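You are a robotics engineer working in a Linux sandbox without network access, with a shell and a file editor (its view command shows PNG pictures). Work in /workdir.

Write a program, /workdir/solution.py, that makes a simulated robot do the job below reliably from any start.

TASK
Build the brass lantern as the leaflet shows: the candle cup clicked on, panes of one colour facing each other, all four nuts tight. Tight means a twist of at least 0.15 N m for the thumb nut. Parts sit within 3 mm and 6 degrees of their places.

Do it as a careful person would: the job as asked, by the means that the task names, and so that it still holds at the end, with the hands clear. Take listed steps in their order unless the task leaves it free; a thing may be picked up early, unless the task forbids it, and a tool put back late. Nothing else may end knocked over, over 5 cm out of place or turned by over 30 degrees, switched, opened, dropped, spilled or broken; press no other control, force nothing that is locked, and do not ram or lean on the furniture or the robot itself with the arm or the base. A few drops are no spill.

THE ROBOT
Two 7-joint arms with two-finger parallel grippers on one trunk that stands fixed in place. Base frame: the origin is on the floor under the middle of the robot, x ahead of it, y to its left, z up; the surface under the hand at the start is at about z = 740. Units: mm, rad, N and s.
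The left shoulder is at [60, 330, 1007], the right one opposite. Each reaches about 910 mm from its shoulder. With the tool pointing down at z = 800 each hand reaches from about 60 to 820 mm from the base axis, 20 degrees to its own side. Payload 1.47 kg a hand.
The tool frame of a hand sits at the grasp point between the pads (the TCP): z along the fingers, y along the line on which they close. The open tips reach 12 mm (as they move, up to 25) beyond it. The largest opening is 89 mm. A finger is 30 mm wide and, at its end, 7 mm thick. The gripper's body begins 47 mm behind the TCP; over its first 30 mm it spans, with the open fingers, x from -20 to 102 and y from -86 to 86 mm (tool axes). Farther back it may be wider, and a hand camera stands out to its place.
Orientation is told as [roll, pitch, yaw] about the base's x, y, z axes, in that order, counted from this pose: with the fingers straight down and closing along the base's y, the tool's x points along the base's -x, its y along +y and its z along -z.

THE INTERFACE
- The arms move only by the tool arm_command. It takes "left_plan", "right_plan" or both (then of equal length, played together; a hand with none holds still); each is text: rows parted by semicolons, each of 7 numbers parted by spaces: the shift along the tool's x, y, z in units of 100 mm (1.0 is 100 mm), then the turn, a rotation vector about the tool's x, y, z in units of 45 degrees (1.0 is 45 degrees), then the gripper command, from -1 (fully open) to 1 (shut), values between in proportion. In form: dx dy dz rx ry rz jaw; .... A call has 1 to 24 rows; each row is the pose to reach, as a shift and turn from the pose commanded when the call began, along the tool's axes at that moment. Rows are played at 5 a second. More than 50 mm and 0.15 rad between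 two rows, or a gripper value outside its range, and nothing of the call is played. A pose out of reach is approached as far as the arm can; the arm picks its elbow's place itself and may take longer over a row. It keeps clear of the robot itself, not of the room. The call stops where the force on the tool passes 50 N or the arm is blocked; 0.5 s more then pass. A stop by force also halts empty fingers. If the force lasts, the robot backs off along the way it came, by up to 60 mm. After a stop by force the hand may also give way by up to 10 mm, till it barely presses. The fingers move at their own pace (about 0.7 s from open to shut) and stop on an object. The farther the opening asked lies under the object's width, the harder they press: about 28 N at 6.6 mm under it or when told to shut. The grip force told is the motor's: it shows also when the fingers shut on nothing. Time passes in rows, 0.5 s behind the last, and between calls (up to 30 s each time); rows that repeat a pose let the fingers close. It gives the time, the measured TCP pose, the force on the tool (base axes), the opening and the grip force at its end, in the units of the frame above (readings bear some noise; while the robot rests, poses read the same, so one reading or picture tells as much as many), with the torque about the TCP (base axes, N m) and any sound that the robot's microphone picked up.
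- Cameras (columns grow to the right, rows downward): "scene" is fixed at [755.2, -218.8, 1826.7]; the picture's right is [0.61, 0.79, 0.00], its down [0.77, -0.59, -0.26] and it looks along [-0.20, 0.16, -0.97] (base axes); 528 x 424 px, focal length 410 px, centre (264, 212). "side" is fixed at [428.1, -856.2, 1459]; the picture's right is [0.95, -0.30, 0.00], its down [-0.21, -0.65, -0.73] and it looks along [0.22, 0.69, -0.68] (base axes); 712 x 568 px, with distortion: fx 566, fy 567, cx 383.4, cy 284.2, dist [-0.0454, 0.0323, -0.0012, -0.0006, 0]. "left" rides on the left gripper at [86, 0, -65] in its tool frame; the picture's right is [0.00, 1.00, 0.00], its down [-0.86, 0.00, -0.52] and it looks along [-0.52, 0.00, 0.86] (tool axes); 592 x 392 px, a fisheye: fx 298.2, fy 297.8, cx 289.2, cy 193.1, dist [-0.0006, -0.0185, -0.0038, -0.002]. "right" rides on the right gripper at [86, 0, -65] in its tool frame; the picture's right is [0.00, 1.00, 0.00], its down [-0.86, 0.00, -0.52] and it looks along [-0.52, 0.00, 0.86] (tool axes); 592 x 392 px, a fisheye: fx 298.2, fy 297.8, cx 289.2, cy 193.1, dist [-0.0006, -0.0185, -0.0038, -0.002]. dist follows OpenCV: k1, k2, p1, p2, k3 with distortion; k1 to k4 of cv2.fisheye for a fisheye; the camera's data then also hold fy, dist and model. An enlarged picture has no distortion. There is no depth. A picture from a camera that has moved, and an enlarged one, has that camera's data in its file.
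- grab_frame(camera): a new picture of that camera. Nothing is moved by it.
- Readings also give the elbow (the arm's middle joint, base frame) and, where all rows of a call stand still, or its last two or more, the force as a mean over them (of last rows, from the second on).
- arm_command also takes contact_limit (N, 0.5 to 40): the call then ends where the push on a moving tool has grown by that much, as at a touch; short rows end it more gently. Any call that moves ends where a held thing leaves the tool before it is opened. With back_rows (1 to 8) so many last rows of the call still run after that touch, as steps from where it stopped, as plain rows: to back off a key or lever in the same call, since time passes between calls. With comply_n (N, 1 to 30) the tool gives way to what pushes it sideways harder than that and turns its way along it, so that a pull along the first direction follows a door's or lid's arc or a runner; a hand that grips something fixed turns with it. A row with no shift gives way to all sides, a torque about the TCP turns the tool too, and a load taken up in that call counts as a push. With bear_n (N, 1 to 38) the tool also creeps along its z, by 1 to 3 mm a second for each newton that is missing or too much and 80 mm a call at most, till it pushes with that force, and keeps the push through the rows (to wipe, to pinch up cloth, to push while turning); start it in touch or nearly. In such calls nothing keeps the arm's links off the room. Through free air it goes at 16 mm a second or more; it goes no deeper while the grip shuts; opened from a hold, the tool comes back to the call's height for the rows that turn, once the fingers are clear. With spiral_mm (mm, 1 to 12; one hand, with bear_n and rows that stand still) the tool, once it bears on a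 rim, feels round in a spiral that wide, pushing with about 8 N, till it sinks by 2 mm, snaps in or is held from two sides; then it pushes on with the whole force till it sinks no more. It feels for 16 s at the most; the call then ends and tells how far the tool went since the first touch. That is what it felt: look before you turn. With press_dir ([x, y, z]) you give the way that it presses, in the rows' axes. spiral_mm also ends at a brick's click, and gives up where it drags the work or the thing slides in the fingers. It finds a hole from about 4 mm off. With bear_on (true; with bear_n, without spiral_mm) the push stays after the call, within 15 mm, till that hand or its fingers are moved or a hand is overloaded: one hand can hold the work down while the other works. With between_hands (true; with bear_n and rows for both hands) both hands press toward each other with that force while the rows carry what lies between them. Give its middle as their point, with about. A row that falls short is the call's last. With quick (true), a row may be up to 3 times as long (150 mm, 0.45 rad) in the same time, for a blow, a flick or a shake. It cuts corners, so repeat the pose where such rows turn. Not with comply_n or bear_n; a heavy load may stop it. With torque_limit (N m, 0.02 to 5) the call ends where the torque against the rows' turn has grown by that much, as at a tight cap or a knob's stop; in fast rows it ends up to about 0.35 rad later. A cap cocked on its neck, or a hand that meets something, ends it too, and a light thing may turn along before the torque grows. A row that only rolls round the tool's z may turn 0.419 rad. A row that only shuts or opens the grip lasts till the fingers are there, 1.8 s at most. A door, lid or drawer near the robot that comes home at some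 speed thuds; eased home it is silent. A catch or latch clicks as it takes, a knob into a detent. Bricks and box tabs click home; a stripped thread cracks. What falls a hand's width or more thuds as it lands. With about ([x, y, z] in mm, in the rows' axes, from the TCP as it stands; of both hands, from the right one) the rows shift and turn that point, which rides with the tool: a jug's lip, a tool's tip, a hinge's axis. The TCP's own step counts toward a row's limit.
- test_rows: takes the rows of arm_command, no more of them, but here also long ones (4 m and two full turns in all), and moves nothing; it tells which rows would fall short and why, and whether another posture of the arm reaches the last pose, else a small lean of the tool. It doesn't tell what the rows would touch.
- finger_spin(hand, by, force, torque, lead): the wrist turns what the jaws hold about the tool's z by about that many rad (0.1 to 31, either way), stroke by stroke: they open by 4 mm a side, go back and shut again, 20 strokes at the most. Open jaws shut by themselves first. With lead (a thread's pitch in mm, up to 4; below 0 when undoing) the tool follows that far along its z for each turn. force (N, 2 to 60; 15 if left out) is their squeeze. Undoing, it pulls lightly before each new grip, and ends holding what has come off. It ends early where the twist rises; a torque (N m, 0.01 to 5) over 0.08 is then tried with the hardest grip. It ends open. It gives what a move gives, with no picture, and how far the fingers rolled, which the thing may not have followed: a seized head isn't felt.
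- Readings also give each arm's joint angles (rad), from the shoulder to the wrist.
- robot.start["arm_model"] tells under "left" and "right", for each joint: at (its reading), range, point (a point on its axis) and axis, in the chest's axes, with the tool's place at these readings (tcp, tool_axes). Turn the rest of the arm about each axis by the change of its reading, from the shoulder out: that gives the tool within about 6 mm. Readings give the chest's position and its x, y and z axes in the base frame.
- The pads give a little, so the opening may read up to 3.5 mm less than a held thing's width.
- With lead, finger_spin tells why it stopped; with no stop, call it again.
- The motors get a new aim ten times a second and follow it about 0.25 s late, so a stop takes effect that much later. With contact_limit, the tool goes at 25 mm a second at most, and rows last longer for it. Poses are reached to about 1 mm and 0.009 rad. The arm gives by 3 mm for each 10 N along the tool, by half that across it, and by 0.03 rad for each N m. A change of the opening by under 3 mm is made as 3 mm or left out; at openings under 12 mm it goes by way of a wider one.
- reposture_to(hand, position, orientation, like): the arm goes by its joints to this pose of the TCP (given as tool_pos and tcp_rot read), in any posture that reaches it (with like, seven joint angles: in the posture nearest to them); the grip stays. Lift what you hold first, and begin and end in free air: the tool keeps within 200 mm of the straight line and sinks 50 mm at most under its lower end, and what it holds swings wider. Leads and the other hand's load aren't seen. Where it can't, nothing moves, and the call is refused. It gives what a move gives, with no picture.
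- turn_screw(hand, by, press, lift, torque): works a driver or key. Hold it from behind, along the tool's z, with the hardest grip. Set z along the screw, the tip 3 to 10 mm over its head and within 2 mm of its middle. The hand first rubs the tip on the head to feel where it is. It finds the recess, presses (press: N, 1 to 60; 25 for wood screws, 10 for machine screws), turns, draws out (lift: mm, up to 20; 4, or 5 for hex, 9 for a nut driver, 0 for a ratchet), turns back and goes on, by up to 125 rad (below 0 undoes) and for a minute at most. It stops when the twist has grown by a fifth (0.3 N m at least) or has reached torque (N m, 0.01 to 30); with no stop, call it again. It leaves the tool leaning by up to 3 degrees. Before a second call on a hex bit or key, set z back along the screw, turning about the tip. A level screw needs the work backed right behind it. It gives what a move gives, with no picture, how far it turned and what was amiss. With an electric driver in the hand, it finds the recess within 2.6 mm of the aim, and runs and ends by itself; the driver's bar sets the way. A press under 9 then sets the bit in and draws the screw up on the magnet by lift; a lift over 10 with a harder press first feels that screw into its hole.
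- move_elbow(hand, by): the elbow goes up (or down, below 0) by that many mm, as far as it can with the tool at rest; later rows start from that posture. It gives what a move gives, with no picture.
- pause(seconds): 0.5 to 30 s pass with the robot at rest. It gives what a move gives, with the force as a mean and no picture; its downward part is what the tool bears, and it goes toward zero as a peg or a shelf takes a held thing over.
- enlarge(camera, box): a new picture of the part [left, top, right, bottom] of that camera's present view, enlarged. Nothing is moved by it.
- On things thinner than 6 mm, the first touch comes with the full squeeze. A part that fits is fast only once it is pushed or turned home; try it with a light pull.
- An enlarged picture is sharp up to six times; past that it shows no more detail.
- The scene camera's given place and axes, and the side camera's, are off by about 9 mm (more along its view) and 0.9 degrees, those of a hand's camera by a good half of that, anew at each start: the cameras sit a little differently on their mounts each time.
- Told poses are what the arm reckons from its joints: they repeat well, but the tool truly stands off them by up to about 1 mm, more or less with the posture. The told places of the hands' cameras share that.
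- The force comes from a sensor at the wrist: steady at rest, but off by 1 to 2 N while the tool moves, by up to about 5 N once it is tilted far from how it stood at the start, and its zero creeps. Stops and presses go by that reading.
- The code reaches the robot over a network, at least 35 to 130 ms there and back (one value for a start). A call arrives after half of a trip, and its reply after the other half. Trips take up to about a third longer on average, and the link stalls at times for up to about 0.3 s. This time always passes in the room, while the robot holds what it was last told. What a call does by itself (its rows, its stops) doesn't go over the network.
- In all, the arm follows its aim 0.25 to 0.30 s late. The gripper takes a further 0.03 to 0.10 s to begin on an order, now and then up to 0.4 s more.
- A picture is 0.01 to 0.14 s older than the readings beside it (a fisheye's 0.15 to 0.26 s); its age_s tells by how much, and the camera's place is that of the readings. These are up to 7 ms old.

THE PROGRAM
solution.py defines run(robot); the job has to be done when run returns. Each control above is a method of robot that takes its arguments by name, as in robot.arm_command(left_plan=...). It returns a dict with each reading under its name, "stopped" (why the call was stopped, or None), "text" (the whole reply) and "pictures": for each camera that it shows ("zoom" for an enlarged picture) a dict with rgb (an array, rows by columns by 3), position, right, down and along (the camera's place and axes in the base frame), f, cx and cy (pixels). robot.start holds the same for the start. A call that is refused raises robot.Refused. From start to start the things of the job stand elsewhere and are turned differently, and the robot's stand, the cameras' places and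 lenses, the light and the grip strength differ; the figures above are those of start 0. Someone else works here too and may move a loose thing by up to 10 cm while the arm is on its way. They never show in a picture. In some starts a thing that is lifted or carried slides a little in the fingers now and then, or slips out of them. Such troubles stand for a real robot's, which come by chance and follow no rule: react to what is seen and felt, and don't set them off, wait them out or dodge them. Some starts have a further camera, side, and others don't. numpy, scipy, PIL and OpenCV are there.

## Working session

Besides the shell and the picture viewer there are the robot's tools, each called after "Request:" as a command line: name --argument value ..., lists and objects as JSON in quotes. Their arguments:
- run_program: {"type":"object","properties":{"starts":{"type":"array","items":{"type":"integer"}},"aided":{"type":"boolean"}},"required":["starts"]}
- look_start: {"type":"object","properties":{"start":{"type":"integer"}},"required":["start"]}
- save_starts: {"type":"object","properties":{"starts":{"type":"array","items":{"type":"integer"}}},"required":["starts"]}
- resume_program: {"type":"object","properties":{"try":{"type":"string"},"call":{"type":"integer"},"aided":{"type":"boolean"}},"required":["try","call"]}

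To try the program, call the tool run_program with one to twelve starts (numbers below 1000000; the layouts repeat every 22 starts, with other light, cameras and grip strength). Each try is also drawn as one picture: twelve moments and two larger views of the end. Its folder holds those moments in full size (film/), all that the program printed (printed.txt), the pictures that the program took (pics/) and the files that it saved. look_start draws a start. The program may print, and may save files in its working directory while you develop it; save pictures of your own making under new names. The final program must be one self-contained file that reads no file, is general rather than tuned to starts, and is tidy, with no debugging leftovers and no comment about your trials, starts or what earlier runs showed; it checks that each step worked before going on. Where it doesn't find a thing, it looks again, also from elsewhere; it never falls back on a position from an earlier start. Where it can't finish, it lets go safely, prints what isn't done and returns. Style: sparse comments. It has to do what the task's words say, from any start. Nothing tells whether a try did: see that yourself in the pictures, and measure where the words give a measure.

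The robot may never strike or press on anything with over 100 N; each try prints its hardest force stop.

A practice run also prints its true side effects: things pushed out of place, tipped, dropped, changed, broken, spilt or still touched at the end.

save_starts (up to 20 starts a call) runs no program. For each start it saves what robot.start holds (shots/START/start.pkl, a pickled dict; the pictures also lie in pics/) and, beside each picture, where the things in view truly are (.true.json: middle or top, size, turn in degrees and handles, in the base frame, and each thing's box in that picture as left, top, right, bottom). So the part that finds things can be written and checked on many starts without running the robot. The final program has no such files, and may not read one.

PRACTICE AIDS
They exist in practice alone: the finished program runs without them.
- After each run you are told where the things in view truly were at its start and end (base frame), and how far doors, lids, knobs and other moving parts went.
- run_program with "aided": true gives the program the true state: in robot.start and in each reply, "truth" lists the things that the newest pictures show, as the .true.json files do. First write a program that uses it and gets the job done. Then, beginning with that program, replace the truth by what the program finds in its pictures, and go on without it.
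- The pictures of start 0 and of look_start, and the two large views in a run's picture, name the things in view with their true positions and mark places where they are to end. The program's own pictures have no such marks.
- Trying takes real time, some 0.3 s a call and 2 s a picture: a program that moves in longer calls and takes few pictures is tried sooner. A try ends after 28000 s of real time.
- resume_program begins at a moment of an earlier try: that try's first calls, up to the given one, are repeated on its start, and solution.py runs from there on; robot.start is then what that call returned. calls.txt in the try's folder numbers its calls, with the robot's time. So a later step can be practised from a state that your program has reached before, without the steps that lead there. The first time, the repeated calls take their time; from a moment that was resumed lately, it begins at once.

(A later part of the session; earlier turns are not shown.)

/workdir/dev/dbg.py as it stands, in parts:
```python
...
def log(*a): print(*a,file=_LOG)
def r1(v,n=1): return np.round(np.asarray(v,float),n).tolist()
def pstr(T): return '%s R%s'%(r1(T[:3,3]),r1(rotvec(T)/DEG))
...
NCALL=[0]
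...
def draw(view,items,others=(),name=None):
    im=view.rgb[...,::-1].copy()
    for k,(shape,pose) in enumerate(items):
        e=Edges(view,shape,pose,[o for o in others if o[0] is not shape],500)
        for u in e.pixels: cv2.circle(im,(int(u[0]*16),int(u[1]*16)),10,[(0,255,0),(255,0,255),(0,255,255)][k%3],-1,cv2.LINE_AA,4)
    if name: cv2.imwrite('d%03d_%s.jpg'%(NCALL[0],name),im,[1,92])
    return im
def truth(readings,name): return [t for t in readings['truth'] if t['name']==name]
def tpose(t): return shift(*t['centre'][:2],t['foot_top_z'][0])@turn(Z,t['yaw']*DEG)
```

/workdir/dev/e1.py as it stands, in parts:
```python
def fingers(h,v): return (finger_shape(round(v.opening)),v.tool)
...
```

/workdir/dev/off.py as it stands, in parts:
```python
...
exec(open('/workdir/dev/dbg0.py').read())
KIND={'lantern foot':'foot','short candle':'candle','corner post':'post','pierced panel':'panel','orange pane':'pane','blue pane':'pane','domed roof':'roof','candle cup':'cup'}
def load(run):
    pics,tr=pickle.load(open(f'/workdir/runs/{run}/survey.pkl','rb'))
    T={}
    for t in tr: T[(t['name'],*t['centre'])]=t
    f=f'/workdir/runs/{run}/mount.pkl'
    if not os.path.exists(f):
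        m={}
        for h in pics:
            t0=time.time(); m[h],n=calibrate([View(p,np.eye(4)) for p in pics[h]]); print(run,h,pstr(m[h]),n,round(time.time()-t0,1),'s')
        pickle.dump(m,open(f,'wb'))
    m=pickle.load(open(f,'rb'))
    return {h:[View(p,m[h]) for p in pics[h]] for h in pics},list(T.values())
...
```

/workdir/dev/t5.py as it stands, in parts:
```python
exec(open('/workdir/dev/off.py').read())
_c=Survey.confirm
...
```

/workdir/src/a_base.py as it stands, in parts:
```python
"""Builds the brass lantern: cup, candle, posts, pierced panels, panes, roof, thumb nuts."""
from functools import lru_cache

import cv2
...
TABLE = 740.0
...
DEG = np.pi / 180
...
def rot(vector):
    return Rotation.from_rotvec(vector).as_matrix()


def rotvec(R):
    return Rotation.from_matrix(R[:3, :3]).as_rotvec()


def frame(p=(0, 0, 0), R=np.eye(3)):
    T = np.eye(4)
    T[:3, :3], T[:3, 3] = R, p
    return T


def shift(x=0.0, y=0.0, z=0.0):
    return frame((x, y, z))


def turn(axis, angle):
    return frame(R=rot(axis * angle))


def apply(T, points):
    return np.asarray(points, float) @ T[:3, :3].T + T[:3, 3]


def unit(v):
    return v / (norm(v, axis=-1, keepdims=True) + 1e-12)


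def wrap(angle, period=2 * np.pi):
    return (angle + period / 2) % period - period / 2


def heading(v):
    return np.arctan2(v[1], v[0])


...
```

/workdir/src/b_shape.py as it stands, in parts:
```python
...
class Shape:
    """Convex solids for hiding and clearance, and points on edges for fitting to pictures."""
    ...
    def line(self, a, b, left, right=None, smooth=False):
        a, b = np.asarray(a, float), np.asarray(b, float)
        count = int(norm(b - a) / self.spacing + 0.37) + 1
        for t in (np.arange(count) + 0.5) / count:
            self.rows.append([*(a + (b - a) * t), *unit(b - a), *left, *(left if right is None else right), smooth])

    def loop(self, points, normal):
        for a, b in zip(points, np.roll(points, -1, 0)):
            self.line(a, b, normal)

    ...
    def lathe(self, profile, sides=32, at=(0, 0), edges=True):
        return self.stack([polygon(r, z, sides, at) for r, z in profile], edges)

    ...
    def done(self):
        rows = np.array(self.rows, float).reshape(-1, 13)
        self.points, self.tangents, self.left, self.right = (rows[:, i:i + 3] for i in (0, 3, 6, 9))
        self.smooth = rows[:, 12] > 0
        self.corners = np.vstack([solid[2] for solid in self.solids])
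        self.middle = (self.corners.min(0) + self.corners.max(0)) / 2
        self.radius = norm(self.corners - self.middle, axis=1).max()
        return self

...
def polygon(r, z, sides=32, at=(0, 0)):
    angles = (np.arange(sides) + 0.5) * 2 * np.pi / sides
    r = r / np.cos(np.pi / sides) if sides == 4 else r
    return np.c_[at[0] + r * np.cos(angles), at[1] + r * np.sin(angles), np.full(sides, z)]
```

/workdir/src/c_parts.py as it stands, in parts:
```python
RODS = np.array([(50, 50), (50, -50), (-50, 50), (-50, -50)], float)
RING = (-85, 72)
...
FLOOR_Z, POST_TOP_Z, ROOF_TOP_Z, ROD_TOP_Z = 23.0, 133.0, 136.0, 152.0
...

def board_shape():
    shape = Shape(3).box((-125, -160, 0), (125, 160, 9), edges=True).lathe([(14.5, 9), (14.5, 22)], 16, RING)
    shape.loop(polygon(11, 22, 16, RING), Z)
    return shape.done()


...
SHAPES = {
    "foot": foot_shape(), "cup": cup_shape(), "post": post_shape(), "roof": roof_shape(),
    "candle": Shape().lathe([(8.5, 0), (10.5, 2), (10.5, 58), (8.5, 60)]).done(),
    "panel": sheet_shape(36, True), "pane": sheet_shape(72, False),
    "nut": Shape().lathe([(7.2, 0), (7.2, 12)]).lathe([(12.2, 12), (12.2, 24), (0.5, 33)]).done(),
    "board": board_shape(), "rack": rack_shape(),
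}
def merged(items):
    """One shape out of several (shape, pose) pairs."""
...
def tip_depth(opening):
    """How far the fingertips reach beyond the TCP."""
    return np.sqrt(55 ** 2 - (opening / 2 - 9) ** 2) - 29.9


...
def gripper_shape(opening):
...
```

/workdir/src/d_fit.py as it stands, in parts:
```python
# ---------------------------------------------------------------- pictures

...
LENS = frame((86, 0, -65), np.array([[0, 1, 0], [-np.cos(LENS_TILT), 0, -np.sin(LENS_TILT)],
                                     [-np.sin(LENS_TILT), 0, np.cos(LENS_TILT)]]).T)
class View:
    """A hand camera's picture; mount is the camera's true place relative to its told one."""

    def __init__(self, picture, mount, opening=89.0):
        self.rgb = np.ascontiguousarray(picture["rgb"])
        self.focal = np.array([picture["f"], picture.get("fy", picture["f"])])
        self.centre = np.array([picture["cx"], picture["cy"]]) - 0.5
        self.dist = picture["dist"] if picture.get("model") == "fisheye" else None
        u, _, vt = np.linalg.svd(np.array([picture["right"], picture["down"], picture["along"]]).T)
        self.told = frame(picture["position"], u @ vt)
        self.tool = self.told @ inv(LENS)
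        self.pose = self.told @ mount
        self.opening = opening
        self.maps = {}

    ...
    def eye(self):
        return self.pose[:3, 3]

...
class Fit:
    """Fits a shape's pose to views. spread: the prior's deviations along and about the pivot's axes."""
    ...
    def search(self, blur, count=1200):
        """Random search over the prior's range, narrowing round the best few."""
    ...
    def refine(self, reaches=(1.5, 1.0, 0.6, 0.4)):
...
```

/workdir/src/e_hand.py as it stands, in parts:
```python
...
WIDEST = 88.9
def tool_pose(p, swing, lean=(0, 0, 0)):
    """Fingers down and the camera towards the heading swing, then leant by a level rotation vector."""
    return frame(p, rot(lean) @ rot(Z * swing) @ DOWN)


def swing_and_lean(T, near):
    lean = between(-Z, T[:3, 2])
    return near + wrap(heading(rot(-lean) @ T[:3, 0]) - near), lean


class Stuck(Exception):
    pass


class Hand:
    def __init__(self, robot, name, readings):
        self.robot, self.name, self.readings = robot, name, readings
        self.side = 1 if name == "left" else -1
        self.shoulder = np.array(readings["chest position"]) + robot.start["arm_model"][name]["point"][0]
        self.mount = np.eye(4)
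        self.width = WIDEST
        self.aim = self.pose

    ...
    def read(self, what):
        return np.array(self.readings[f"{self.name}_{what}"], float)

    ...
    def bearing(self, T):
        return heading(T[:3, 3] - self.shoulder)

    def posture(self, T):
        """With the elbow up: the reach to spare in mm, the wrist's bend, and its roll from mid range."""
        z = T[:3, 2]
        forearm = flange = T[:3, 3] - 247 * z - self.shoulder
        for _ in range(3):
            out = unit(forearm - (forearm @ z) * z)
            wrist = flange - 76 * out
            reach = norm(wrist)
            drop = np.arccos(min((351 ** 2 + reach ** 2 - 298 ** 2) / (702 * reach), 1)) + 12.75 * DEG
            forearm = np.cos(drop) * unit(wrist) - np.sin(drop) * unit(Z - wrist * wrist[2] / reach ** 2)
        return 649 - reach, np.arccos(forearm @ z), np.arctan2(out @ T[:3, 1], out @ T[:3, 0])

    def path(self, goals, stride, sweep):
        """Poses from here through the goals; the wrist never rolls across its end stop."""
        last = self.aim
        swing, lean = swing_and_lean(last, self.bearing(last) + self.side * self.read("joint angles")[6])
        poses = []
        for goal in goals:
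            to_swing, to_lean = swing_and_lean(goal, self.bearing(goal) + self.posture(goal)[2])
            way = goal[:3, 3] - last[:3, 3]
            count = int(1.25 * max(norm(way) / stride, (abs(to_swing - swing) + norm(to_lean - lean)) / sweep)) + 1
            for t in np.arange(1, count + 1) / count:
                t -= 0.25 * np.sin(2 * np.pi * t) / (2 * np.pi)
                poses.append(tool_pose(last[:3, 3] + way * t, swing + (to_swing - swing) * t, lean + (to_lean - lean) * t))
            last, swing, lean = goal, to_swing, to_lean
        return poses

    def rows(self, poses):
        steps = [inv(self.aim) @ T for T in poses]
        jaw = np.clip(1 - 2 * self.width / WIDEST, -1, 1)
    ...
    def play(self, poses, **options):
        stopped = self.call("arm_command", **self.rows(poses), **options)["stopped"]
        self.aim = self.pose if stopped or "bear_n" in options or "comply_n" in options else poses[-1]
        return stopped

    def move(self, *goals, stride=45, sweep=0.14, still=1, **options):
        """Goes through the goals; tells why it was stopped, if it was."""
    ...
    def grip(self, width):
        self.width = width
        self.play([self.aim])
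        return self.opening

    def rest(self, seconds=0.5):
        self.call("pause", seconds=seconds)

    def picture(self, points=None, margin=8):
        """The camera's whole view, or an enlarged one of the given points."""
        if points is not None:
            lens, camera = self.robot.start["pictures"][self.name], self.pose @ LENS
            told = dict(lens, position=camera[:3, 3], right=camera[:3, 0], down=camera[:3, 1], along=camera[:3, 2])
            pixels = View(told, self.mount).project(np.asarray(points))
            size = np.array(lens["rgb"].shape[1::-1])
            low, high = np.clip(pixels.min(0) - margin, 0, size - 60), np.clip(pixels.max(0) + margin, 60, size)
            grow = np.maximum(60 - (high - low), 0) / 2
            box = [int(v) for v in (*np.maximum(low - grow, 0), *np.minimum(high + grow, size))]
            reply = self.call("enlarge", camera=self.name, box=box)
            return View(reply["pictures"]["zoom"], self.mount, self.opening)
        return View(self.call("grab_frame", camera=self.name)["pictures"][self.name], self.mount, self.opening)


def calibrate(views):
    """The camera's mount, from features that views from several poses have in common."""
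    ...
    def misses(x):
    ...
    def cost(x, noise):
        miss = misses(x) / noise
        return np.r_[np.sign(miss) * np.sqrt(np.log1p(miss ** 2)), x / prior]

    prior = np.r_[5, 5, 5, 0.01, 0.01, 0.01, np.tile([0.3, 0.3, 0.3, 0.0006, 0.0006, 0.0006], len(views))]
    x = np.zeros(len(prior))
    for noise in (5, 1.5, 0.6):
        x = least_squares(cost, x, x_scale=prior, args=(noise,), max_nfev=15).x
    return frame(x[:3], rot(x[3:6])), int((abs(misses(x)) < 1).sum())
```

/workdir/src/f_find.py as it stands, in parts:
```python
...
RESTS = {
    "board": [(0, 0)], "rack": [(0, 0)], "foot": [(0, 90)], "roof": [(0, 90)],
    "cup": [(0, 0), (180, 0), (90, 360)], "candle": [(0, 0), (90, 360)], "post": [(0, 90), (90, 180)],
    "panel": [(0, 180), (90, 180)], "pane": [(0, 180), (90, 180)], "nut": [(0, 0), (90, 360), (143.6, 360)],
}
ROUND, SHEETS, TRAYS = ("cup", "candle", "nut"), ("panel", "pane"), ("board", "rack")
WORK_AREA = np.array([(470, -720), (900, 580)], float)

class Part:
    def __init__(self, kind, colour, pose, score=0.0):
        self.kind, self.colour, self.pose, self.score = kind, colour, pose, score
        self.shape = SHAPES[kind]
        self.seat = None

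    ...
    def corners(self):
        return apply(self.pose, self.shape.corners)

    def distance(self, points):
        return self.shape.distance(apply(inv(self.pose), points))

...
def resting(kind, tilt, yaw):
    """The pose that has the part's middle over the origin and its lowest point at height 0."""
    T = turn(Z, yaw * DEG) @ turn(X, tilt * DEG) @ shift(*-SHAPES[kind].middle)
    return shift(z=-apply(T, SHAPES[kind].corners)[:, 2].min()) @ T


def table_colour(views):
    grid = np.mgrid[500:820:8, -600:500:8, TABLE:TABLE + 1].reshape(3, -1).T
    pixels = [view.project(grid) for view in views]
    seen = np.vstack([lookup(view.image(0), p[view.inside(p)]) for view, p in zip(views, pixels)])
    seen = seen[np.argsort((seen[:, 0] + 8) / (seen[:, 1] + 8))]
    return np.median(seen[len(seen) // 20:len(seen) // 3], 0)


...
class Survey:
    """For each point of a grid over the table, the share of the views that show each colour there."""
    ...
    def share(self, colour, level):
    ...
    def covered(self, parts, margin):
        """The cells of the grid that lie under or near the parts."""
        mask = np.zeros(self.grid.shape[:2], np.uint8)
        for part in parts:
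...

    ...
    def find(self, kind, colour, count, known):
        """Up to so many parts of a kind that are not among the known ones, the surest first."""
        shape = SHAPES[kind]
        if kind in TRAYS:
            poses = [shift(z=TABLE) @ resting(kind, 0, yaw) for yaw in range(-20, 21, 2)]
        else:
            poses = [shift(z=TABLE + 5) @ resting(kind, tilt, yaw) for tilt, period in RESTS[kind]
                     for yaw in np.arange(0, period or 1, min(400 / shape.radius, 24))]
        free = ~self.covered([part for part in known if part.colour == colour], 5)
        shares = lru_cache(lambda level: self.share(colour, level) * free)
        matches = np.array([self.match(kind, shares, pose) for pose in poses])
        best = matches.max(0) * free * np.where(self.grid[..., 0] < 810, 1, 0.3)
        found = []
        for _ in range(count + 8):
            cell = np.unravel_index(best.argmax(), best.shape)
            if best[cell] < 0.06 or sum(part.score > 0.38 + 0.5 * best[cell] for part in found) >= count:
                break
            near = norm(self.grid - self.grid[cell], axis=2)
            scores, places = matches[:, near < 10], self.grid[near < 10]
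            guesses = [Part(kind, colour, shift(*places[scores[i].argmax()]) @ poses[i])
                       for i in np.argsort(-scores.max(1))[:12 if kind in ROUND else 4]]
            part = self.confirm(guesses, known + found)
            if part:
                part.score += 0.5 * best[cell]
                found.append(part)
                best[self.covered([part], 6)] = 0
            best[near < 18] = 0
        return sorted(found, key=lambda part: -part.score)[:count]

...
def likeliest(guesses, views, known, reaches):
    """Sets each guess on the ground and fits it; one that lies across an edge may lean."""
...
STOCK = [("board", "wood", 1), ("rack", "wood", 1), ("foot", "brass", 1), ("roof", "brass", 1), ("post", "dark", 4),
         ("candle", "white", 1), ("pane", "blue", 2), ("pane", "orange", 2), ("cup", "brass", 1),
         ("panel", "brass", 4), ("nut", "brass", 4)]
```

View /workdir/v/a.png

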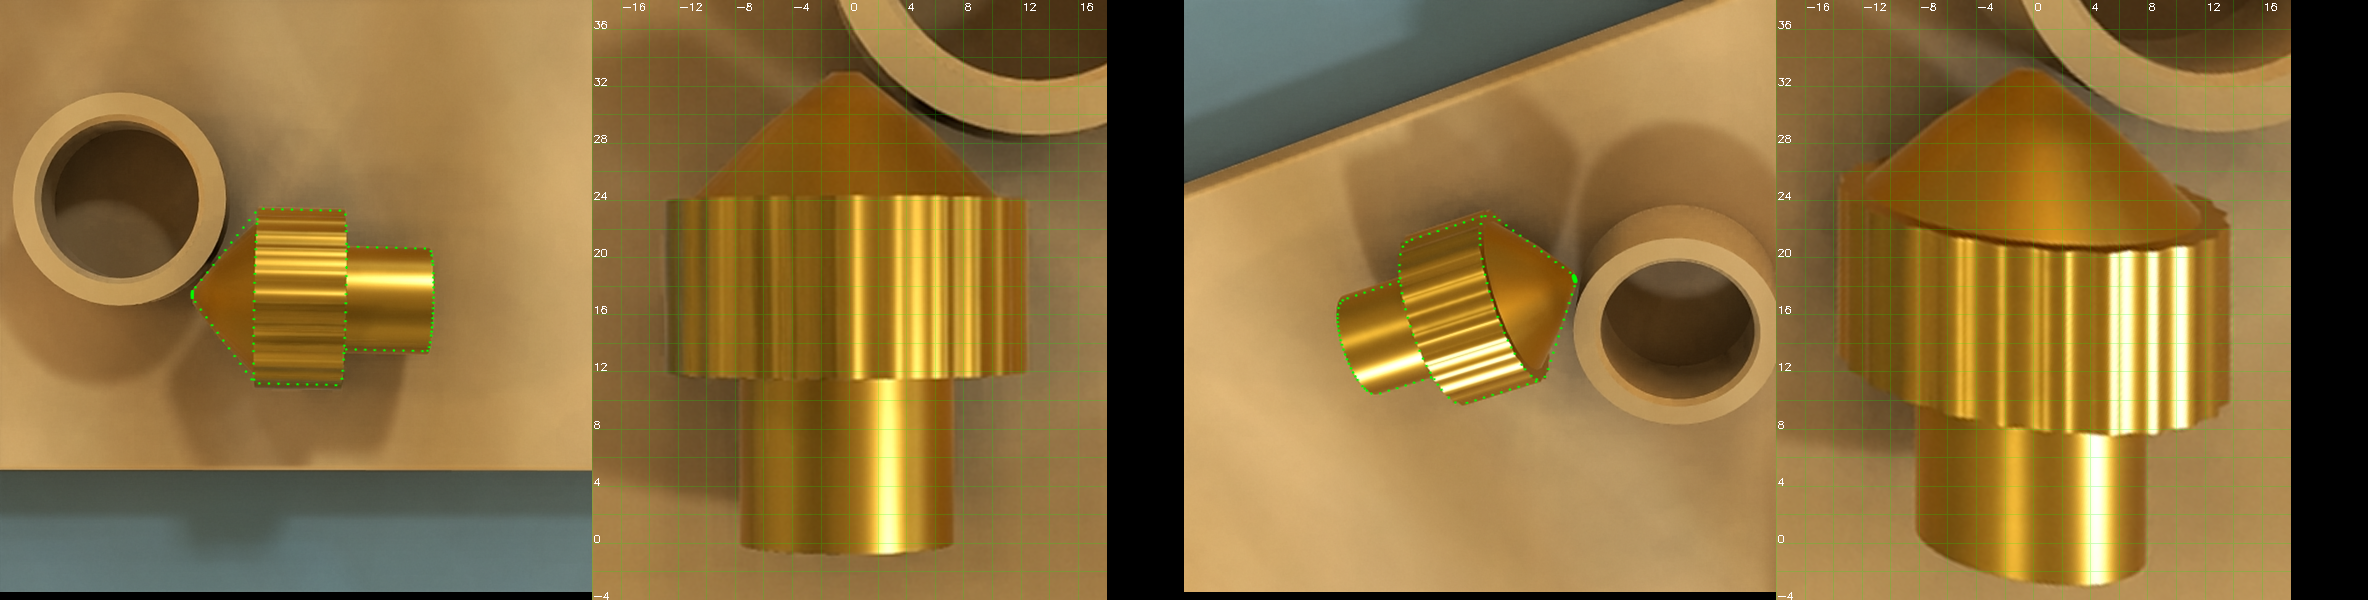

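```bash
cd /workdir && python3 - <<'E'
s=open('src/c_parts.py').read()
s=s.replace('''    "nut": Shape().lathe([(7.2, 0), (7.2, 12)]).lathe([(12.2, 12), (12.2, 24), (0.5, 33)]).done(),
    "board"''','''    "nut": nut_shape(), "board"''').replace('''def board_shape''','''def nut_shape():
    shape = Shape().lathe([(7.4, 0), (7.4, 12)]).lathe([(12.4, 12), (12.4, 24)]).lathe([(11, 24), (1, 33)])
    shape.loop(polygon(3.8, 0, 16), -Z)
    return shape.done()


def board_shape''')
open('src/c_parts.py','w').write(s)
s=open('src/b_shape.py').read()
s=s.replace("count = int(norm(b - a) / self.spacing + 0.37) + 1","count = int(norm(b - a) / self.spacing + 0.8)")
s=s.replace('''        self.middle =''','''        halves = np.vstack([(c + np.roll(c, k, 0)) / 2 for _, _, c in self.solids for k in (1, len(c) // 2)])
        self.hull = np.vstack([self.corners, halves, self.points[::4]])
        self.middle =''')
open('src/b_shape.py','w').write(s)
s=open('src/d_fit.py').read()
s=s.replace("def __init__(self, picture, mount, opening=89.0):","def __init__(self, picture, mount, opening=89.0, table=None):").replace("        self.opening = opening\n","        self.opening, self.table = opening, table\n")
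open('src/d_fit.py','w').write(s)
s=open('src/e_hand.py').read()
a=s.index('    def posture('); b=s.index('    def path(')
s=s[:a]+'''    def posture(self, T):
        """With the elbow up: the reach to spare in mm, the wrist's bend, and its roll from mid range."""
        z = T[..., :3, 2]
        forearm = flange = T[..., :3, 3] - 247 * z - self.shoulder
        for _ in range(3):
            out = unit(forearm - dot(forearm, z)[..., None] * z)
            wrist = flange - 76 * out
            reach, way = norm(wrist, axis=-1, keepdims=True), unit(wrist)
            drop = np.arccos(np.minimum((351 ** 2 + reach ** 2 - 298 ** 2) / (702 * reach), 1)) + 12.75 * DEG
            forearm = np.cos(drop) * way - np.sin(drop) * unit(Z - way * way[..., 2:])
        roll = np.arctan2(dot(out, T[..., :3, 1]), dot(out, T[..., :3, 0]))
        return 649 - reach[..., 0], np.arccos(np.clip(dot(forearm, z), -1, 1)), roll

    def strain(self, T):
        """How awkward a pose is; infinite if the arm can't take it."""
        spare, bend, roll = self.posture(T)
        lean = np.arccos(np.clip(-T[..., 2, 2], -1, 1))
        cost = (lean ** 2 + 0.3 * (np.maximum(40 - spare, 0) / 30) ** 2 + 2 * np.maximum(0.45 - bend, 0)
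                + 0.02 * roll ** 2 + 0.3 * np.maximum(abs(roll) - 2, 0))
        return np.where((spare > 5) & (abs(roll) < 2.55) & (bend < 2.2) & (lean < 1.4), cost, np.inf)

    def within_reach(self, T):
        for _ in range(40):
            if self.posture(T)[0] > 8:
                break
            T = frame(5 * unit((self.shoulder - T[:3, 3]) * [1, 1, 0])) @ T
        return T

'''+s[b:]
s=s.replace('''    def path(self, goals, stride, sweep):
        """Poses from here through the goals; the wrist never rolls across its end stop."""
        last = self.aim
        swing, lean = swing_and_lean(last, self.bearing(last) + self.side * self.read("joint angles")[6])
        poses = []
        for goal in goals:
            to_swing, to_lean = swing_and_lean(goal, self.bearing(goal) + self.posture(goal)[2])
''','''    def path(self, goals, stride, sweep, start=None):
        """Poses through the goals; the wrist never rolls across its end stop."""
        last = self.aim if start is None else start
        _, _, _, _, forearm, _, wrist = self.read("joint angles")
        roll = self.posture(last)[2] if start is not None or abs(forearm) > 1.2 else self.side * wrist
        swing, lean = swing_and_lean(last, self.bearing(last) + roll)
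        poses = []
        for goal in goals:
            to_swing, to_lean = swing_and_lean(goal, self.bearing(goal) + self.posture(goal)[2])
''')
s=s.replace("self.mount = np.eye(4)\n        self.width = WIDEST\n","self.lens = robot.start[\"pictures\"][name]\n        self.mount, self.table = np.eye(4), None\n        self.width, self.load, self.in_hand = WIDEST, None, None\n")
s=s.replace("lens, camera = self.robot.start[\"pictures\"][self.name], self.pose @ LENS","lens, camera = self.lens, self.pose @ LENS")
s=s.replace("self.mount, self.opening)","self.mount, self.opening, self.table)")
s=s.replace('''class Stuck(Exception):
    pass
''','''class Mishap(Exception):
    """Something that a new look and another try may put right."""
''')
open('src/e_hand.py','w').write(s)
s=open('src/a_base.py').read()
s=s.replace('''def wrap(''','''def dot(a, b):
    return (a * b).sum(-1)


def wrap(''')
open('src/a_base.py','w').write(s)
E
cat > src/g_plan.py <<'E'
# ---------------------------------------------------------------- planning

# Where a part can be gripped: its height there, its width, the turn between closing directions,
# how far the fingertips may reach past that place, and a cost.
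HOLDS = {
    "cup": [(19, 27, 15, (7, 4), 0)],
    "candle": [(48, 21, 15, (12, 7), 0)],
    "post": [(96, 18, 90, (14, 7), 0)],
    "panel": [(29, 3, 180, (5,), 0)],
    "pane": [(62, 3, 180, (10,), 0)],
    "roof": [(58, 24, 15, (9,), 0)],
    "nut": [(18, 24.8, 15, (9, 6, 3), 0)],
}
Grasp = namedtuple("Grasp", "pose width opening")


@lru_cache(maxsize=None)
def grasps(kind):
    """Tool poses in the part's own frame, with their costs."""
    found, costs = [], []
    for height, width, step, reaches, cost in HOLDS[kind]:
        for around, pitch, (rank, reach), aside, room in product(
                range(0, 360, step), (*range(-160, 161, 10), -5, 5), enumerate(reaches), (0, 7, -7), (14, 8)):
            if abs(pitch) > 20 and kind == "roof" or aside and abs(pitch) < 30:
                continue
            pose = tool_pose((0, 0, height), around * DEG) @ turn(Y, pitch * DEG) @ shift(aside, 0, reach - tip_depth(width))
            found.append(Grasp(pose, width, max(width + room, 13)))
            costs.append(cost + 0.08 * rank + 0.015 * abs(aside) + 0.25 * (room < 10))
    return found, np.array([grasp.pose for grasp in found]), np.array(costs)


def alike(kind, pose):
    """The poses in which the part is just as well placed."""
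    step = 15 if kind in ROUND else 180 if kind in SHEETS else 90
    return [pose @ turn(Z, angle * DEG) for angle in range(0, 360, step)]


def clearance(shape, pose, parts):
    """Roughly the gap between a shape and the parts; the ground may come a little nearer."""
    points = apply(pose, shape.hull)
    gap = points[:, 2].min() - TABLE + 2
    for part in parts:
        near = points[norm(points - part.middle, axis=1) < part.shape.radius + 30]
        if len(near) and near[:, 2].min() < part.corners[:, 2].max() + 60:
            theirs = apply(inv(pose) @ part.pose, part.shape.hull)
            gap = min(gap, min(part.distance(near).min(), shape.distance(theirs).min()) + 2 * (part.kind in TRAYS))
    return gap


def plan(hand, part, targets, rises, parts, allowed=None):
    """The easiest (cost, grasp, target) that takes the part to one of the targets, or None.

    rises: the heights over the target at which the hand has to be able to hold it."""
    found, poses, costs = grasps(part.kind)
    picks = part.pose @ poses
    costs = costs + np.maximum.reduce([hand.strain(T) for T in (picks, picks @ shift(z=-HOVER), shift(z=LIFT) @ picks)])
    costs[abs(picks[:, 2, 1]) > 0.45] = np.inf
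    if allowed:
        costs[~allowed(poses)] = np.inf
    index = np.flatnonzero(np.isfinite(costs))
    places = np.array(targets)[:, None] @ poses[index]
    totals = costs[index] + np.maximum.reduce([hand.strain(shift(z=rise) @ places) for rise in (0, *rises)])
    totals[abs(places[..., 2, 1]) > 0.2] = np.inf
    others = [other for other in parts if other is not part]

    @lru_cache(maxsize=None)
    def room_to_pick(i):
        shape = gripper_shape(found[i].opening)
        if apply(picks[i], shape.corners)[:, 2].min() < TABLE + 1:
            return 0
        return min(clearance(shape, picks[i] @ shift(z=-back), parts) for back in (0, 25))

    best, checks = None, 0
    for flat in np.argsort(totals, axis=None):
        k, j = np.unravel_index(flat, totals.shape)
        if not totals[k, j] < (best[0] if best else np.inf) or checks > 400:
            break
        room = room_to_pick(index[j])
        if room >= 2.5:
            checks += 1
            shape = gripper_shape(found[index[j]].opening)
            room = min(room, clearance(shape, places[k, j], others))
            if room >= 2.5:
                room = min(room, clearance(shape, shift(z=25) @ places[k, j], others))
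            cost = totals[k, j] + 0.1 * max(5 - room, 0)
            if room >= 2.5 and (not best or cost < best[0]):
                best = cost, found[index[j]], targets[k]
    return best


def viewpoint(at, swing, raised, distance=320):
    """The tool pose whose camera looks at a place on the table."""
    T = tool_pose((0, 0, 0), swing * DEG) @ turn(Y, raised * DEG)
    camera = T @ LENS
    return frame(np.array([*at[:2], TABLE]) - distance * camera[:3, 2] - camera[:3, 3], T[:3, :3])


HOVER, LIFT = 55, 35
VIEWPOINTS = {
    "right": [((640, -300), -100, 10), ((660, -480), -20, 22), ((690, -330), 0, 42), ((640, -380), 90, 10),
              ((660, -140), 30, 28), ((650, -30), -60, 15)],
    "left": [((640, 280), 100, 10), ((660, 380), 10, 22), ((690, 250), 0, 42), ((640, 280), -90, 10),
             ((660, 60), -30, 28)],
}


E
cat > src/h_job.py <<'E'
# ---------------------------------------------------------------- the job

# The height over the table of each part's underside where it meets the lantern, and where it ends.
HEIGHTS = {
    "cup": (32, FLOOR_Z), "candle": (50, 33), "post": (ROD_TOP_Z, FLOOR_Z), "panel": (POST_TOP_Z, FLOOR_Z),
    "pane": (POST_TOP_Z, FLOOR_Z + 36), "roof": (ROD_TOP_Z, POST_TOP_Z), "nut": (ROD_TOP_Z, ROOF_TOP_Z),
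}
OVER_RODS = ROD_TOP_Z + 14


class Builder:
    def __init__(self, robot):
        self.readings = dict(robot.start)
        self.left, self.right = self.hands = [Hand(robot, name, self.readings) for name in ("left", "right")]
        self.parts, self.active = [], None

    def loose(self, kind, colour=None):
        return [part for part in self.parts
                if part.kind == kind and part.seat is None and colour in (None, part.colour)]

    @property
    def foot(self):
        return self.loose("foot")[0]

    @property
    def built(self):
        return [part for part in self.parts if part.seat is not None]

    # ------------------------------------------------------------ moving about

    def use(self, hand):
        """Only one hand is over the table at a time."""
        for other in self.hands:
            if other is not hand and self.active in (other, None):
                self.travel(other, tool_pose((350, 440 * other.side, 1020), 0.5 * other.side))
        self.active = hand

    def room(self, hand, T):
        others = [part for part in self.parts if part is not hand.load]
        gap = clearance(gripper_shape(round(max(hand.width, hand.opening))), T, others)
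        return min(gap, clearance(hand.load.shape, T @ hand.in_hand, others)) if hand.load else gap

    def underside(self, hand, T):
        points = [apply(T, gripper_shape(round(hand.opening)).corners)]
        if hand.load:
            points.append(apply(T @ hand.in_hand, hand.load.shape.corners))
        return np.vstack(points)[:, 2].min()

    def travel(self, hand, goal):
        """Up, across and down, clear of all that is known."""
        routes = []
        for level in range(800 if self.parts else 920, 1000, 20):
            up, over = (hand.within_reach(shift(z=max(level - self.underside(hand, T), 0)) @ T) for T in (hand.aim, goal))
            gap = 14
            for a, b, bonus in ((up, over, 0), (hand.aim, up, 13), (over, goal, 13)):
                for T in hand.path([b], 25, 0.25, a):
                    gap = min(gap, self.room(hand, T) + bonus) if gap > 0 else gap
            routes.append((gap, up, over))
            if gap >= 14:
                break
        gap, up, over = max(routes, key=lambda route: route[0])
        goals = [T for T, other in ((up, hand.aim), (over, goal)) if norm(T - other) > 1] + [goal]
        self.check(hand, hand.move(*goals, still=2))

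    def check(self, hand, stopped=None):
        if hand.load and hand.opening < hand.held_width - 1.6:
            raise Mishap(f"the {hand.load.kind} slipped out of the fingers")
        if stopped:
            raise Mishap(f"the {hand.name} hand was stopped")

    def feel(self, hand, goal, slow=(0,), force=4):
        """A straight move that ends at a touch; it goes slowly round the given distances from its end.

        Tells how far short of the goal it ended."""
        start = hand.aim
        way = goal[:3, 3] - start[:3, 3]
        left, rests = norm(way), []
        while left > 0:
            ahead = min([left - mark - 5 for mark in slow if left > mark - 4] + [40])
            left = max(left - max(ahead, 2.5), 0)
            rests.append(left)
        poses = [frame(goal[:3, 3] - unit(way) * rest, goal[:3, :3]) for rest in rests]
        hand.play(poses[:24], contact_limit=force)
        self.check(hand)
        return (goal[:3, 3] - hand.pose[:3, 3]) @ unit(way)

    # ------------------------------------------------------------ looking

    def tour(self, hand):
        self.use(hand)
        views = []
        for place in VIEWPOINTS[hand.name]:
            self.travel(hand, viewpoint(*place))
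            views.append(hand.picture())
        return views

    def take_stock(self):
        views = []
        for hand in self.hands:
            own = self.tour(hand)
            hand.mount = calibrate(own)
            for view in own:
                view.pose = view.told @ hand.mount
            hand.table = table_colour(own)
            for view in own:
                view.table = hand.table
            views += own
        survey = Survey(views, WORK_AREA)
        for kind, colour, count in STOCK:
            self.parts += survey.find(kind, colour, count, self.parts)
        return survey

    def sight(self, hand, part):
        """Brings a loose part's pose up to date from a close picture."""
        view = hand.picture(part.corners, 22)
        guesses = [Part(part.kind, part.colour, part.pose)]
        if part.kind == "nut":
            guesses += [Part("nut", part.colour, frame(part.middle) @ pose) for pose in rests("nut")]
        seen = likeliest(guesses, [view], [other for other in self.parts if other is not part], (2, 1.3, 0.8, 0.5))
        if seen.score < 0.25:
            raise Mishap(f"the {part.kind} is not where it was")
        part.pose = seen.pose

    def sight_lantern(self, view, hand):
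        """Brings the poses of the foot and all on it up to date."""
        foot, built = self.foot, self.built
        shape = merged([(foot.shape, np.eye(4))] + [(part.shape, part.seat) for part in built])
        hiding = [(part.shape, part.pose) for part in self.parts if part is not foot and part not in built]
        fit = Fit(shape, foot.pose, [view], hiding, (2.5, 2.5, 1.2, 0.15, 0.15, 1.5)).search(2).refine()
        if fit.score < 0.25:
            raise Mishap("the lantern is not where it was")
        middle = apply(fit.pose, (0, 0, 120))
        foot.pose = frame(middle - 120 * Z) @ turn(Z, heading(fit.pose[:3, 0]))
        for part in built:
            part.pose = foot.pose @ part.seat

    def sight_load(self, view, hand):
        """Measures how the part lies in the fingers."""
        part = hand.load
        part.pose = view.tool @ hand.in_hand
        fit = part.fit([view], [], (1.5, 0.8, 1.5, 0.4, 1.5, 0.6), view.tool @ shift(z=12)).search(1.5).refine()
        if fit.score < 0.2:
            raise Mishap(f"the {part.kind} is not seen in the fingers")
        part.pose, hand.in_hand = fit.pose, inv(view.tool) @ fit.pose

    # ------------------------------------------------------------ picking and placing

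    def pick(self, part, choose):
        """Takes the part by the grasp that choose gives; tells the hand and the part's target."""
        hand, grasp, target = choose()
        for _ in range(3):
            self.use(hand)
            hand.width = grasp.opening
            self.travel(hand, part.pose @ grasp.pose @ shift(z=-HOVER))
            self.sight(hand, part)
            change = inv(hand.aim) @ part.pose @ grasp.pose @ shift(z=-HOVER)
            if (norm(change[:3, 3]) < 12 and norm(rotvec(change)) < 0.17
                    and clearance(gripper_shape(grasp.opening), part.pose @ grasp.pose, self.parts) > 1.5):
                break
            hand, grasp, target = choose()
        else:
            raise Mishap(f"the {part.kind}'s pose is unclear")
        goal = part.pose @ grasp.pose
        self.check(hand, hand.move(goal @ shift(z=-40)))
        if self.feel(hand, goal, (0, 20)) > 4:
            raise Mishap(f"the fingers met something beside the {part.kind}")
        hand.in_hand = inv(hand.pose) @ part.pose
        if abs(hand.grip(0) - grasp.width) > 1.8:
            raise Mishap(f"the fingers missed the {part.kind}")
        hand.load, hand.held_width = part, hand.opening
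        hand.release_width = grasp.opening
        self.check(hand, hand.move(shift(z=LIFT) @ hand.aim, stride=15, still=0))
        return hand, target

    def let_go(self, hand, height):
        """Opens, and rises till the fingertips are at least at the given height."""
        hand.load.pose = hand.pose @ hand.in_hand
        hand.load = None
        hand.grip(hand.release_width)
        rise = max(height - self.underside(hand, hand.aim), 30)
        self.check(hand, hand.move(hand.within_reach(shift(z=rise) @ hand.aim), stride=30, still=2))

    def holding(self, hand, pose):
        """The tool pose that puts the load at the pose; a round load is turned no more than it must be."""
        return pose @ inv(hand.in_hand)

    def spots(self, part):
        """Free, flat places on the board."""
        board = self.loose("board")[0]
        others = [other for other in self.parts if other is not part and other is not board]
        places = apply(board.pose, [(x, y, 9) for x in range(-90, 91, 30) for y in range(-120, 121, 30)
                                    if norm(np.array((x, y)) - RING) > 60])
        room = np.min([other.distance(places + 12 * Z) for other in others], 0)
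        cost = abs(places[:, 0] - 620) + norm(places - part.middle, axis=1) / 4 - 4 * np.minimum(room, 90)
        return places[np.argsort(cost)[:3]]

    def shift_aside(self, part):
        """Sets the part down where it is easier to take: upright if that can be done, else lying ready for it."""
        def choose():
            for tilt, yaws in ((0, range(0, 360, 15)), (90, (-15, 0, 15, 165, 180, 195))):
                targets = [frame(spot) @ resting(part.kind, tilt, yaw + self.right.bearing(frame(spot)) / DEG) @ turn(Z, roll * DEG)
                           for spot in self.spots(part) for yaw in yaws for roll in ((0,) if not tilt else range(0, 360, 90))]
                best = plan(self.right, part, targets, (25,), self.parts)
                if best:
                    return self.right, *best[1:]
            raise Mishap(f"the {part.kind} can't be gripped")

        hand, target = self.pick(part, choose)
        self.travel(hand, self.holding(hand, shift(z=25) @ target))
        self.sight_load(hand.picture(apply(hand.pose @ hand.in_hand, part.shape.corners), 25), hand)
        self.check(hand, hand.move(self.holding(hand, shift(z=12) @ target)))
        self.feel(hand, self.holding(hand, shift(z=-4) @ target), (4,), 3)
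        self.let_go(hand, part.corners[:, 2].max() + 15)

    # ------------------------------------------------------------ building

    def fetch_foot(self, survey):
        """Slides the foot by a rod to where both arms reach all of it."""
        foot = self.foot
        others = [part for part in self.parts if part is not foot]
        top = (survey.share("table", 0) > 0.3) | survey.covered(self.parts, 30)
        top = cv2.morphologyEx(top.astype(np.uint8), cv2.MORPH_CLOSE, np.ones((9, 9), np.uint8))
        inside = cv2.distanceTransform(top, cv2.DIST_L2, 5) * survey.STEP
        far = np.maximum(*(norm(survey.grid - hand.shoulder[:2], axis=2) for hand in self.hands))
        cost = far + 10 * np.maximum(82 - inside, 0) + sum(60 * survey.covered(others, gap) for gap in range(75, 111, 5))
        spot = survey.grid[np.unravel_index(cost.argmin(), cost.shape)]
        for _ in range(4):
            way = np.r_[spot - foot.pose[:2, 3], 0]
            if norm(way) < 15:
                return
            rod = max(RODS, key=lambda rod: foot.pose[:3, :2] @ rod @ way)
            lead = foot.pose[:3, :2] @ rod
            angle = wrap(heading(lead) - heading(way))
            swung = 2 * np.arctan(np.tan(angle / 2) * np.exp(-norm(way) / 200)) - angle
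            pull = frame(way + rot(Z * swung) @ lead - lead)
            options = []
            for hand, quarter, pitch in product(self.hands, range(4), (0, 10, 20, 30)):
                grasp = tool_pose((*rod, 124), quarter * np.pi / 2) @ turn(Y, pitch * DEG) @ shift(z=-12)
                T = foot.pose @ grasp
                cost = sum(hand.strain(P) for P in (T, T @ shift(z=-80), pull @ T)) + 0.1 * (hand is not self.active)
                options.append((cost, hand, grasp))
            _, hand, grasp = min(options, key=lambda option: option[0])
            self.use(hand)
            hand.width = 30
            self.travel(hand, foot.pose @ grasp @ shift(z=-75))
            self.sight_lantern(hand.picture(foot.corners), hand)
            self.check(hand, hand.move(foot.pose @ grasp @ shift(z=-55)))
            if self.feel(hand, foot.pose @ grasp, ()) > 4 or not 5 < hand.grip(0) < 9:
                raise Mishap("the fingers missed the rod")
            stopped = hand.move(shift(z=1) @ pull @ hand.aim, stride=14)
            hand.grip(30)
            pivot = hand.pose @ inv(grasp) @ shift(*rod, 124)
            self.check(hand, hand.move(hand.aim @ shift(z=-75), still=2) or stopped)
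            view = hand.picture()
            guesses = [Part("foot", "brass", shift(*pivot[:2, 3], TABLE) @ turn(Z, heading(foot.pose[:3, 0]) + extra * DEG) @ shift(*-rod))
                       for extra in range(-50, 51, 4)]
            foot.pose = likeliest(guesses, [view], others, (3, 2, 1)).pose
            self.sight_lantern(view, hand)

    def aim_at(self, hand, seat, height):
        """Holds the load over its seat, and measures both."""
        lifted = shift(z=height - seat[2, 3]) @ seat
        goal = self.holding(hand, self.foot.pose @ lifted)
        if height < OVER_RODS:
            self.check(hand, hand.move(frame(Z * (hand.aim[2, 3] - goal[2, 3])) @ goal, still=0))
            self.check(hand, hand.move(goal, contact_limit=4, still=2))
        else:
            self.travel(hand, goal)
        view = hand.picture(np.vstack([apply(hand.pose @ hand.in_hand, hand.load.shape.corners), self.foot.corners]))
        self.sight_load(view, hand)
        self.sight_lantern(view, hand)

    def lower(self, hand, seat, entry):
        """Lowers the load into its seat; tells how far above it the load came to rest."""
        goal = self.holding(hand, self.foot.pose @ seat)
        depth = entry - seat[2, 3]
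        self.check(hand, hand.move(shift(z=depth + 7) @ goal, stride=20))
        miss = (self.foot.pose @ seat)[:2, 3] - (hand.pose @ hand.in_hand)[:2, 3]
        return self.feel(hand, shift(*miss, -5) @ goal, (5, depth + 5), 5) - 5

    def fit_on(self, kind, colour, seats):
        entry, height = HEIGHTS[kind]
        hand = self.left if kind in SHEETS else self.right
        part = min(self.loose(kind, colour), key=lambda part: norm(part.middle - hand.shoulder))
        seats = [T for seat in seats for T in alike(kind, shift(z=height) @ seat)]
        straight = (lambda poses: (poses[:, 2, 2] < -0.999) & (poses[:, 2, 3] > 36)) if kind == "nut" else None

        def choose():
            best = plan(hand, part, [self.foot.pose @ seat for seat in seats], (OVER_RODS - height,), self.parts, straight)
            if not best:
                raise NoWay
            return hand, best[1], inv(self.foot.pose) @ best[2]

        for _ in range(4):
            try:
                hand, seat = self.pick(part, choose)
                break
            except NoWay:
                self.shift_aside(part)
        self.aim_at(hand, seat, OVER_RODS)
        if entry < 100:
            self.aim_at(hand, seat, entry + 14)
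        short = self.lower(hand, seat, entry)
        self.finish(hand, part, seat, short)

    def finish(self, hand, part, seat, short):
        if part.kind == "cup":
            hand.play([hand.aim] * 8, bear_n=25)
        elif short > 4:
            raise Mishap("short")
        self.let_go(hand, TABLE + OVER_RODS + (40 if part.kind == "roof" else 0))
        part.seat, part.pose = seat, self.foot.pose @ seat


class NoWay(Exception):
    pass


STEPS = ([("cup", "brass", [np.eye(4)]), ("candle", "white", [np.eye(4)])]
         + [("post", "dark", [shift(*rod)]) for rod in RODS]
         + [("panel", "brass", [turn(Z, k * np.pi / 2) @ shift(y=50)]) for k in range(4)]
         + [("pane", ("blue", "orange")[k % 2], [turn(Z, k * np.pi / 2) @ shift(y=50)]) for k in range(4)]
         + [("roof", "brass", [np.eye(4)])] + [("nut", "brass", [shift(*rod)]) for rod in RODS])
E
python3 - <<'E'
s=open('/workdir/src/a_base.py').read()
s=s.replace("from functools import lru_cache\n","from collections import namedtuple\nfrom functools import lru_cache\nfrom itertools import product\n")
open('/workdir/src/a_base.py','w').write(s)
s=open('/workdir/src/e_hand.py').read()
s=s.replace("return frame(x[:3], rot(x[3:6])), int((abs(misses(x)) < 1).sum())","return frame(x[:3], rot(x[3:6]))")
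open('/workdir/src/e_hand.py','w').write(s)
s=open('/workdir/src/f_find.py').read()
a=s.index("        if kind in TRAYS:\n            poses"); b=s.index("        free = ~self.covered")
s=s[:a]+"        poses = [shift(z=TABLE if kind in TRAYS else TABLE + 5) @ pose for pose in rests(kind)]\n"+s[b:]
s=s.replace('''        shape = SHAPES[kind]
        poses = [shift''','''        poses = [shift''')
s=s.replace('''def table_colour''','''def rests(kind):
    if kind in TRAYS:
        return [resting(kind, 0, yaw) for yaw in range(-20, 21, 2)]
    step = min(400 / SHAPES[kind].radius, 24)
    return [resting(kind, tilt, yaw) for tilt, period in RESTS[kind] for yaw in np.arange(0, period or 1, step)]


def table_colour''').replace('''"board": [(0, 0)], "rack": [(0, 0)], ''','').replace("(470, -720)","(440, -720)")
open('/workdir/src/f_find.py','w').write(s)
s=open('/workdir/dev/off.py').read()
s=s.replace("m[h],n=calibrate([View(p,np.eye(4)) for p in pics[h]]); print(run,h,pstr(m[h]),n,","m[h]=calibrate([View(p,np.eye(4)) for p in pics[h]]); print(run,h,pstr(m[h]),")
open('/workdir/dev/off.py','w').write(s)
E
cat > dev/trace.py <<'E'

# ---- tracing
import traceback as _tb
_refine=Fit.refine
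LASTFIT=[]
def _ref(self,*a,**k):
    r=_refine(self,*a,**k); LASTFIT.append(self); del LASTFIT[:-6]; return r
Fit.refine=_ref
_pic=Hand.picture
VIEWS=[]
def _p(self,*a,**k):
    v=_pic(self,*a,**k); VIEWS.append(v); del VIEWS[:-12]; return v
Hand.picture=_p
def _wrap(cls,name,after):
    f=getattr(cls,name)
    def g(self,*a,**k):
        t=_tm.time(); before=after(self,'pre',a,None)
        try: r=f(self,*a,**k)
        except Mishap as e:
            log('  !!',name,e); after(self,'fail',a,before); raise
        after(self,'post',a,(before,r,_tm.time()-t)); return r
    setattr(cls,name,g)
def tnear(b,part):
    tt=[t for t in b.readings.get('truth',[]) if KIND.get(t['name'])==part.kind]
    if not tt: return ''
    t=min(tt,key=lambda t:norm(t['centre']-part.middle)); return 'truth d%s yaw %s tilt %s z%s'%(r1(part.middle-t['centre']),t['yaw'],t['tilt'],t['foot_top_z'])
KIND={'lantern foot':'foot','short candle':'candle','corner post':'post','pierced panel':'panel','orange pane':'pane','blue pane':'pane','domed roof':'roof','candle cup':'cup'}
def _sight(b,when,a,x):
    hand,part=a[:2]
    if when=='pre': return part.pose
    log('  sight',part.kind,pstr(part.pose),'scores',[round(float(f.score),2) for f in LASTFIT[-(4 if part.kind=='nut' else 1):]],tnear(b,part))
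    draw(VIEWS[-1],[(part.shape,part.pose)],[(p.shape,p.pose) for p in b.parts if p is not part],part.kind)
_wrap(Builder,'sight',_sight)
def _lant(b,when,a,x):
    if when=='pre': return b.foot.pose
    f=LASTFIT[-1]; hand=a[1]
    log('  lantern',pstr(b.foot.pose),'score %.2f'%f.score,'step',r1(f.step[:3]),r1(f.step[3:]/DEG,2),tnear(b,b.foot))
    it=[(f.shape,f.pose)]+([(hand.load.shape,hand.load.pose)] if hand.load else [])
    draw(a[0],it,it,'lantern')
_wrap(Builder,'sight_lantern',_lant)
def _load(b,when,a,x):
    if when=='pre': return
    f=LASTFIT[-1]; log('  load score %.2f'%f.score,'step',r1(f.step[:3]),r1(f.step[3:]/DEG,2),'doubt',r1(f.doubt[:3],2),r1(f.doubt[3:]/DEG,2))
    draw(a[0],[(f.shape,f.pose)],[],'load')
_wrap(Builder,'sight_load',_load)
def _res(name):
    def h(b,when,a,x):
        if when=='post': log('  %s ->'%name,x[1] if name!='pick' else (x[1][0].name,pstr(x[1][0].in_hand)),'%.1fs'%x[2])
    return h
for _n in ('feel','lower','pick'): _wrap(Builder,_n,_res(_n))
_plan=plan
def plan(hand,part,*a,**k):
    t=_tm.time(); r=_plan(hand,part,*a,**k)
    log('  plan',hand.name,part.kind,r1(part.middle),r and ('cost %.2f'%r[0],pstr(r[1].pose),r[1].opening,'pick',r1(hand.posture(part.pose@r[1].pose),2),r1((part.pose@r[1].pose)[:3,2],2),'place',r1(hand.posture(r[2]@r[1].pose),2),r1((r[2]@r[1].pose)[:3,2],2)),'%.1fs'%(_tm.time()-t)); return r
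def save(b,tag):
    rb=b.left.robot
    for h in b.hands: h.robot=None
    rd=dict(b.readings); b.readings.pop('pictures',None)
    st={'parts':[(p.kind,p.colour,p.pose,p.seat) for p in b.parts],'active':b.active and b.active.name,'n':NCALL[0],
        'hands':[{k:(b.parts.index(v) if k=='load' and v else v) for k,v in h.__dict__.items() if k not in('robot','readings')} for h in b.hands]}
    _pk.dump(st,open('st_%s.pkl'%tag,'wb')); log('=== saved',tag,'call',NCALL[0],'time',b.readings.get('time'),'real %.0f'%(_tm.time()-_T0))
    for h in b.hands: h.robot=rb
def restore(robot,f):
    st=_pk.load(open('/workdir/runs/'+f,'rb')); b=Builder.__new__(Builder); b.readings=dict(robot.start); b.parts=[]
    for k,c,T,s in st['parts']: p=Part(k,c,T); p.seat=s; b.parts.append(p)
    b.hands=[]
    for d in st['hands']:
        h=Hand.__new__(Hand); h.__dict__.update(d); h.robot=robot; h.readings=b.readings; b.hands.append(h)
        if h.load is not None: h.load=b.parts[h.load]
    b.left,b.right=b.hands; b.active={'left':b.left,'right':b.right,None:None}[st['active']]; NCALL[0]=st['n']
    return b
E
cat > dev/e3.py <<'E'
def run(robot):
    b=Builder(robot)
    try:
        s=b.take_stock()
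        for p in b.parts: log(p.kind,p.colour,r1(p.middle),'%.2f'%p.score,'tilt %.0f'%(np.arccos(p.pose[2,2])/DEG))
        b.fetch_foot(s); save(b,'foot')
        for i,step in enumerate(STEPS[:15]):
            b.fit_on(*step); save(b,i)
    except Exception as e:
        log(_tb.format_exc()); print(repr(e))
E
cat > dev/build.sh <<'E'
#!/bin/bash
cd /workdir; if [ -n "$1" ]; then cat src/*.py dev/dbg.py dev/trace.py dev/$1.py > solution.py; else cat src/*.py > solution.py; fi; python3 -m py_compile solution.py && wc -l solution.py
E
chmod +x dev/build.sh; dev/build.sh e3; python3 dev/t5.py 006_start0 006_start2
```

```text
1391 solution.py
006_start0 board wood OK ['0.97 e-1.0 t0 z740'] 1.1s
006_start0 rack wood OK ['0.69 e-1.0 t0 z739'] 2.0s
006_start0 foot brass OK ['0.69 e1.1 t1 z740'] 3.7s
006_start0 roof brass OK ['0.83 e1.6 t0 z750'] 4.5s
006_start0 post dark OK ['0.79 e0.9 t0 z750', '0.78 e0.7 t0 z750', '0.76 e0.5 t0 z749', '0.75 e0.8 t0 z750'] 7.1s
006_start0 candle white OK ['1.04 e0.6 t0 z749'] 7.8s
006_start0 pane blue OK ['0.79 e1.0 t3 z748', '0.75 e1.5 t4 z749'] 9.1s
006_start0 pane orange OK ['0.72 e1.6 t4 z747', '0.64 e1.5 t3 z748'] 10.5s
006_start0 cup brass OK ['0.87 e1.5 t2 z749'] 11.2s
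006_start0 panel brass OK ['0.69 e2.8 t4 z749', '0.68 e2.1 t2 z749', '0.63 e0.5 t3 z748', '0.63 e1.4 t2 z749'] 13.1s
006_start0 nut brass OK ['0.74 e-1.0 t90 z741', '0.74 e-1.0 t90 z741', '0.68 e-1.0 t90 z741', '0.60 e-1.0 t91 z750'] 15.4s
006_start2 board wood OK ['0.96 e-1.0 t0 z740'] 1.0s
006_start2 rack wood OK ['0.59 e-1.0 t0 z740'] 1.9s
006_start2 foot brass OK ['0.71 e1.6 t0 z741'] 3.5s
006_start2 roof brass OK ['0.84 e1.3 t5 z742'] 4.3s
006_start2 post dark OK ['0.78 e1.1 t0 z750', '0.75 e0.5 t0 z749', '0.73 e1.1 t0 z750', '0.71 e0.9 t0 z749'] 7.0s
006_start2 candle white OK ['0.89 e0.4 t0 z749'] 7.9s
006_start2 pane blue OK ['0.72 e1.3 t3 z750', '0.63 e0.9 t3 z748'] 8.9s
006_start2 pane orange OK ['0.75 e1.8 t4 z748', '0.62 e0.7 t3 z749'] 9.9s
006_start2 cup brass OK ['0.83 e1.4 t1 z749'] 10.7s
006_start2 panel brass OK ['0.62 e1.8 t6 z750', '0.61 e1.4 t3 z749', '0.61 e1.7 t2 z750', '0.59 e2.5 t4 z751'] 12.4s
006_start2 nut brass OK ['0.70 e-1.0 t90 z750', '0.69 e-1.0 t89 z750', '0.64 e-1.0 t90 z749', '0.37 e-1.0 t72 z749'] 19.0s
```

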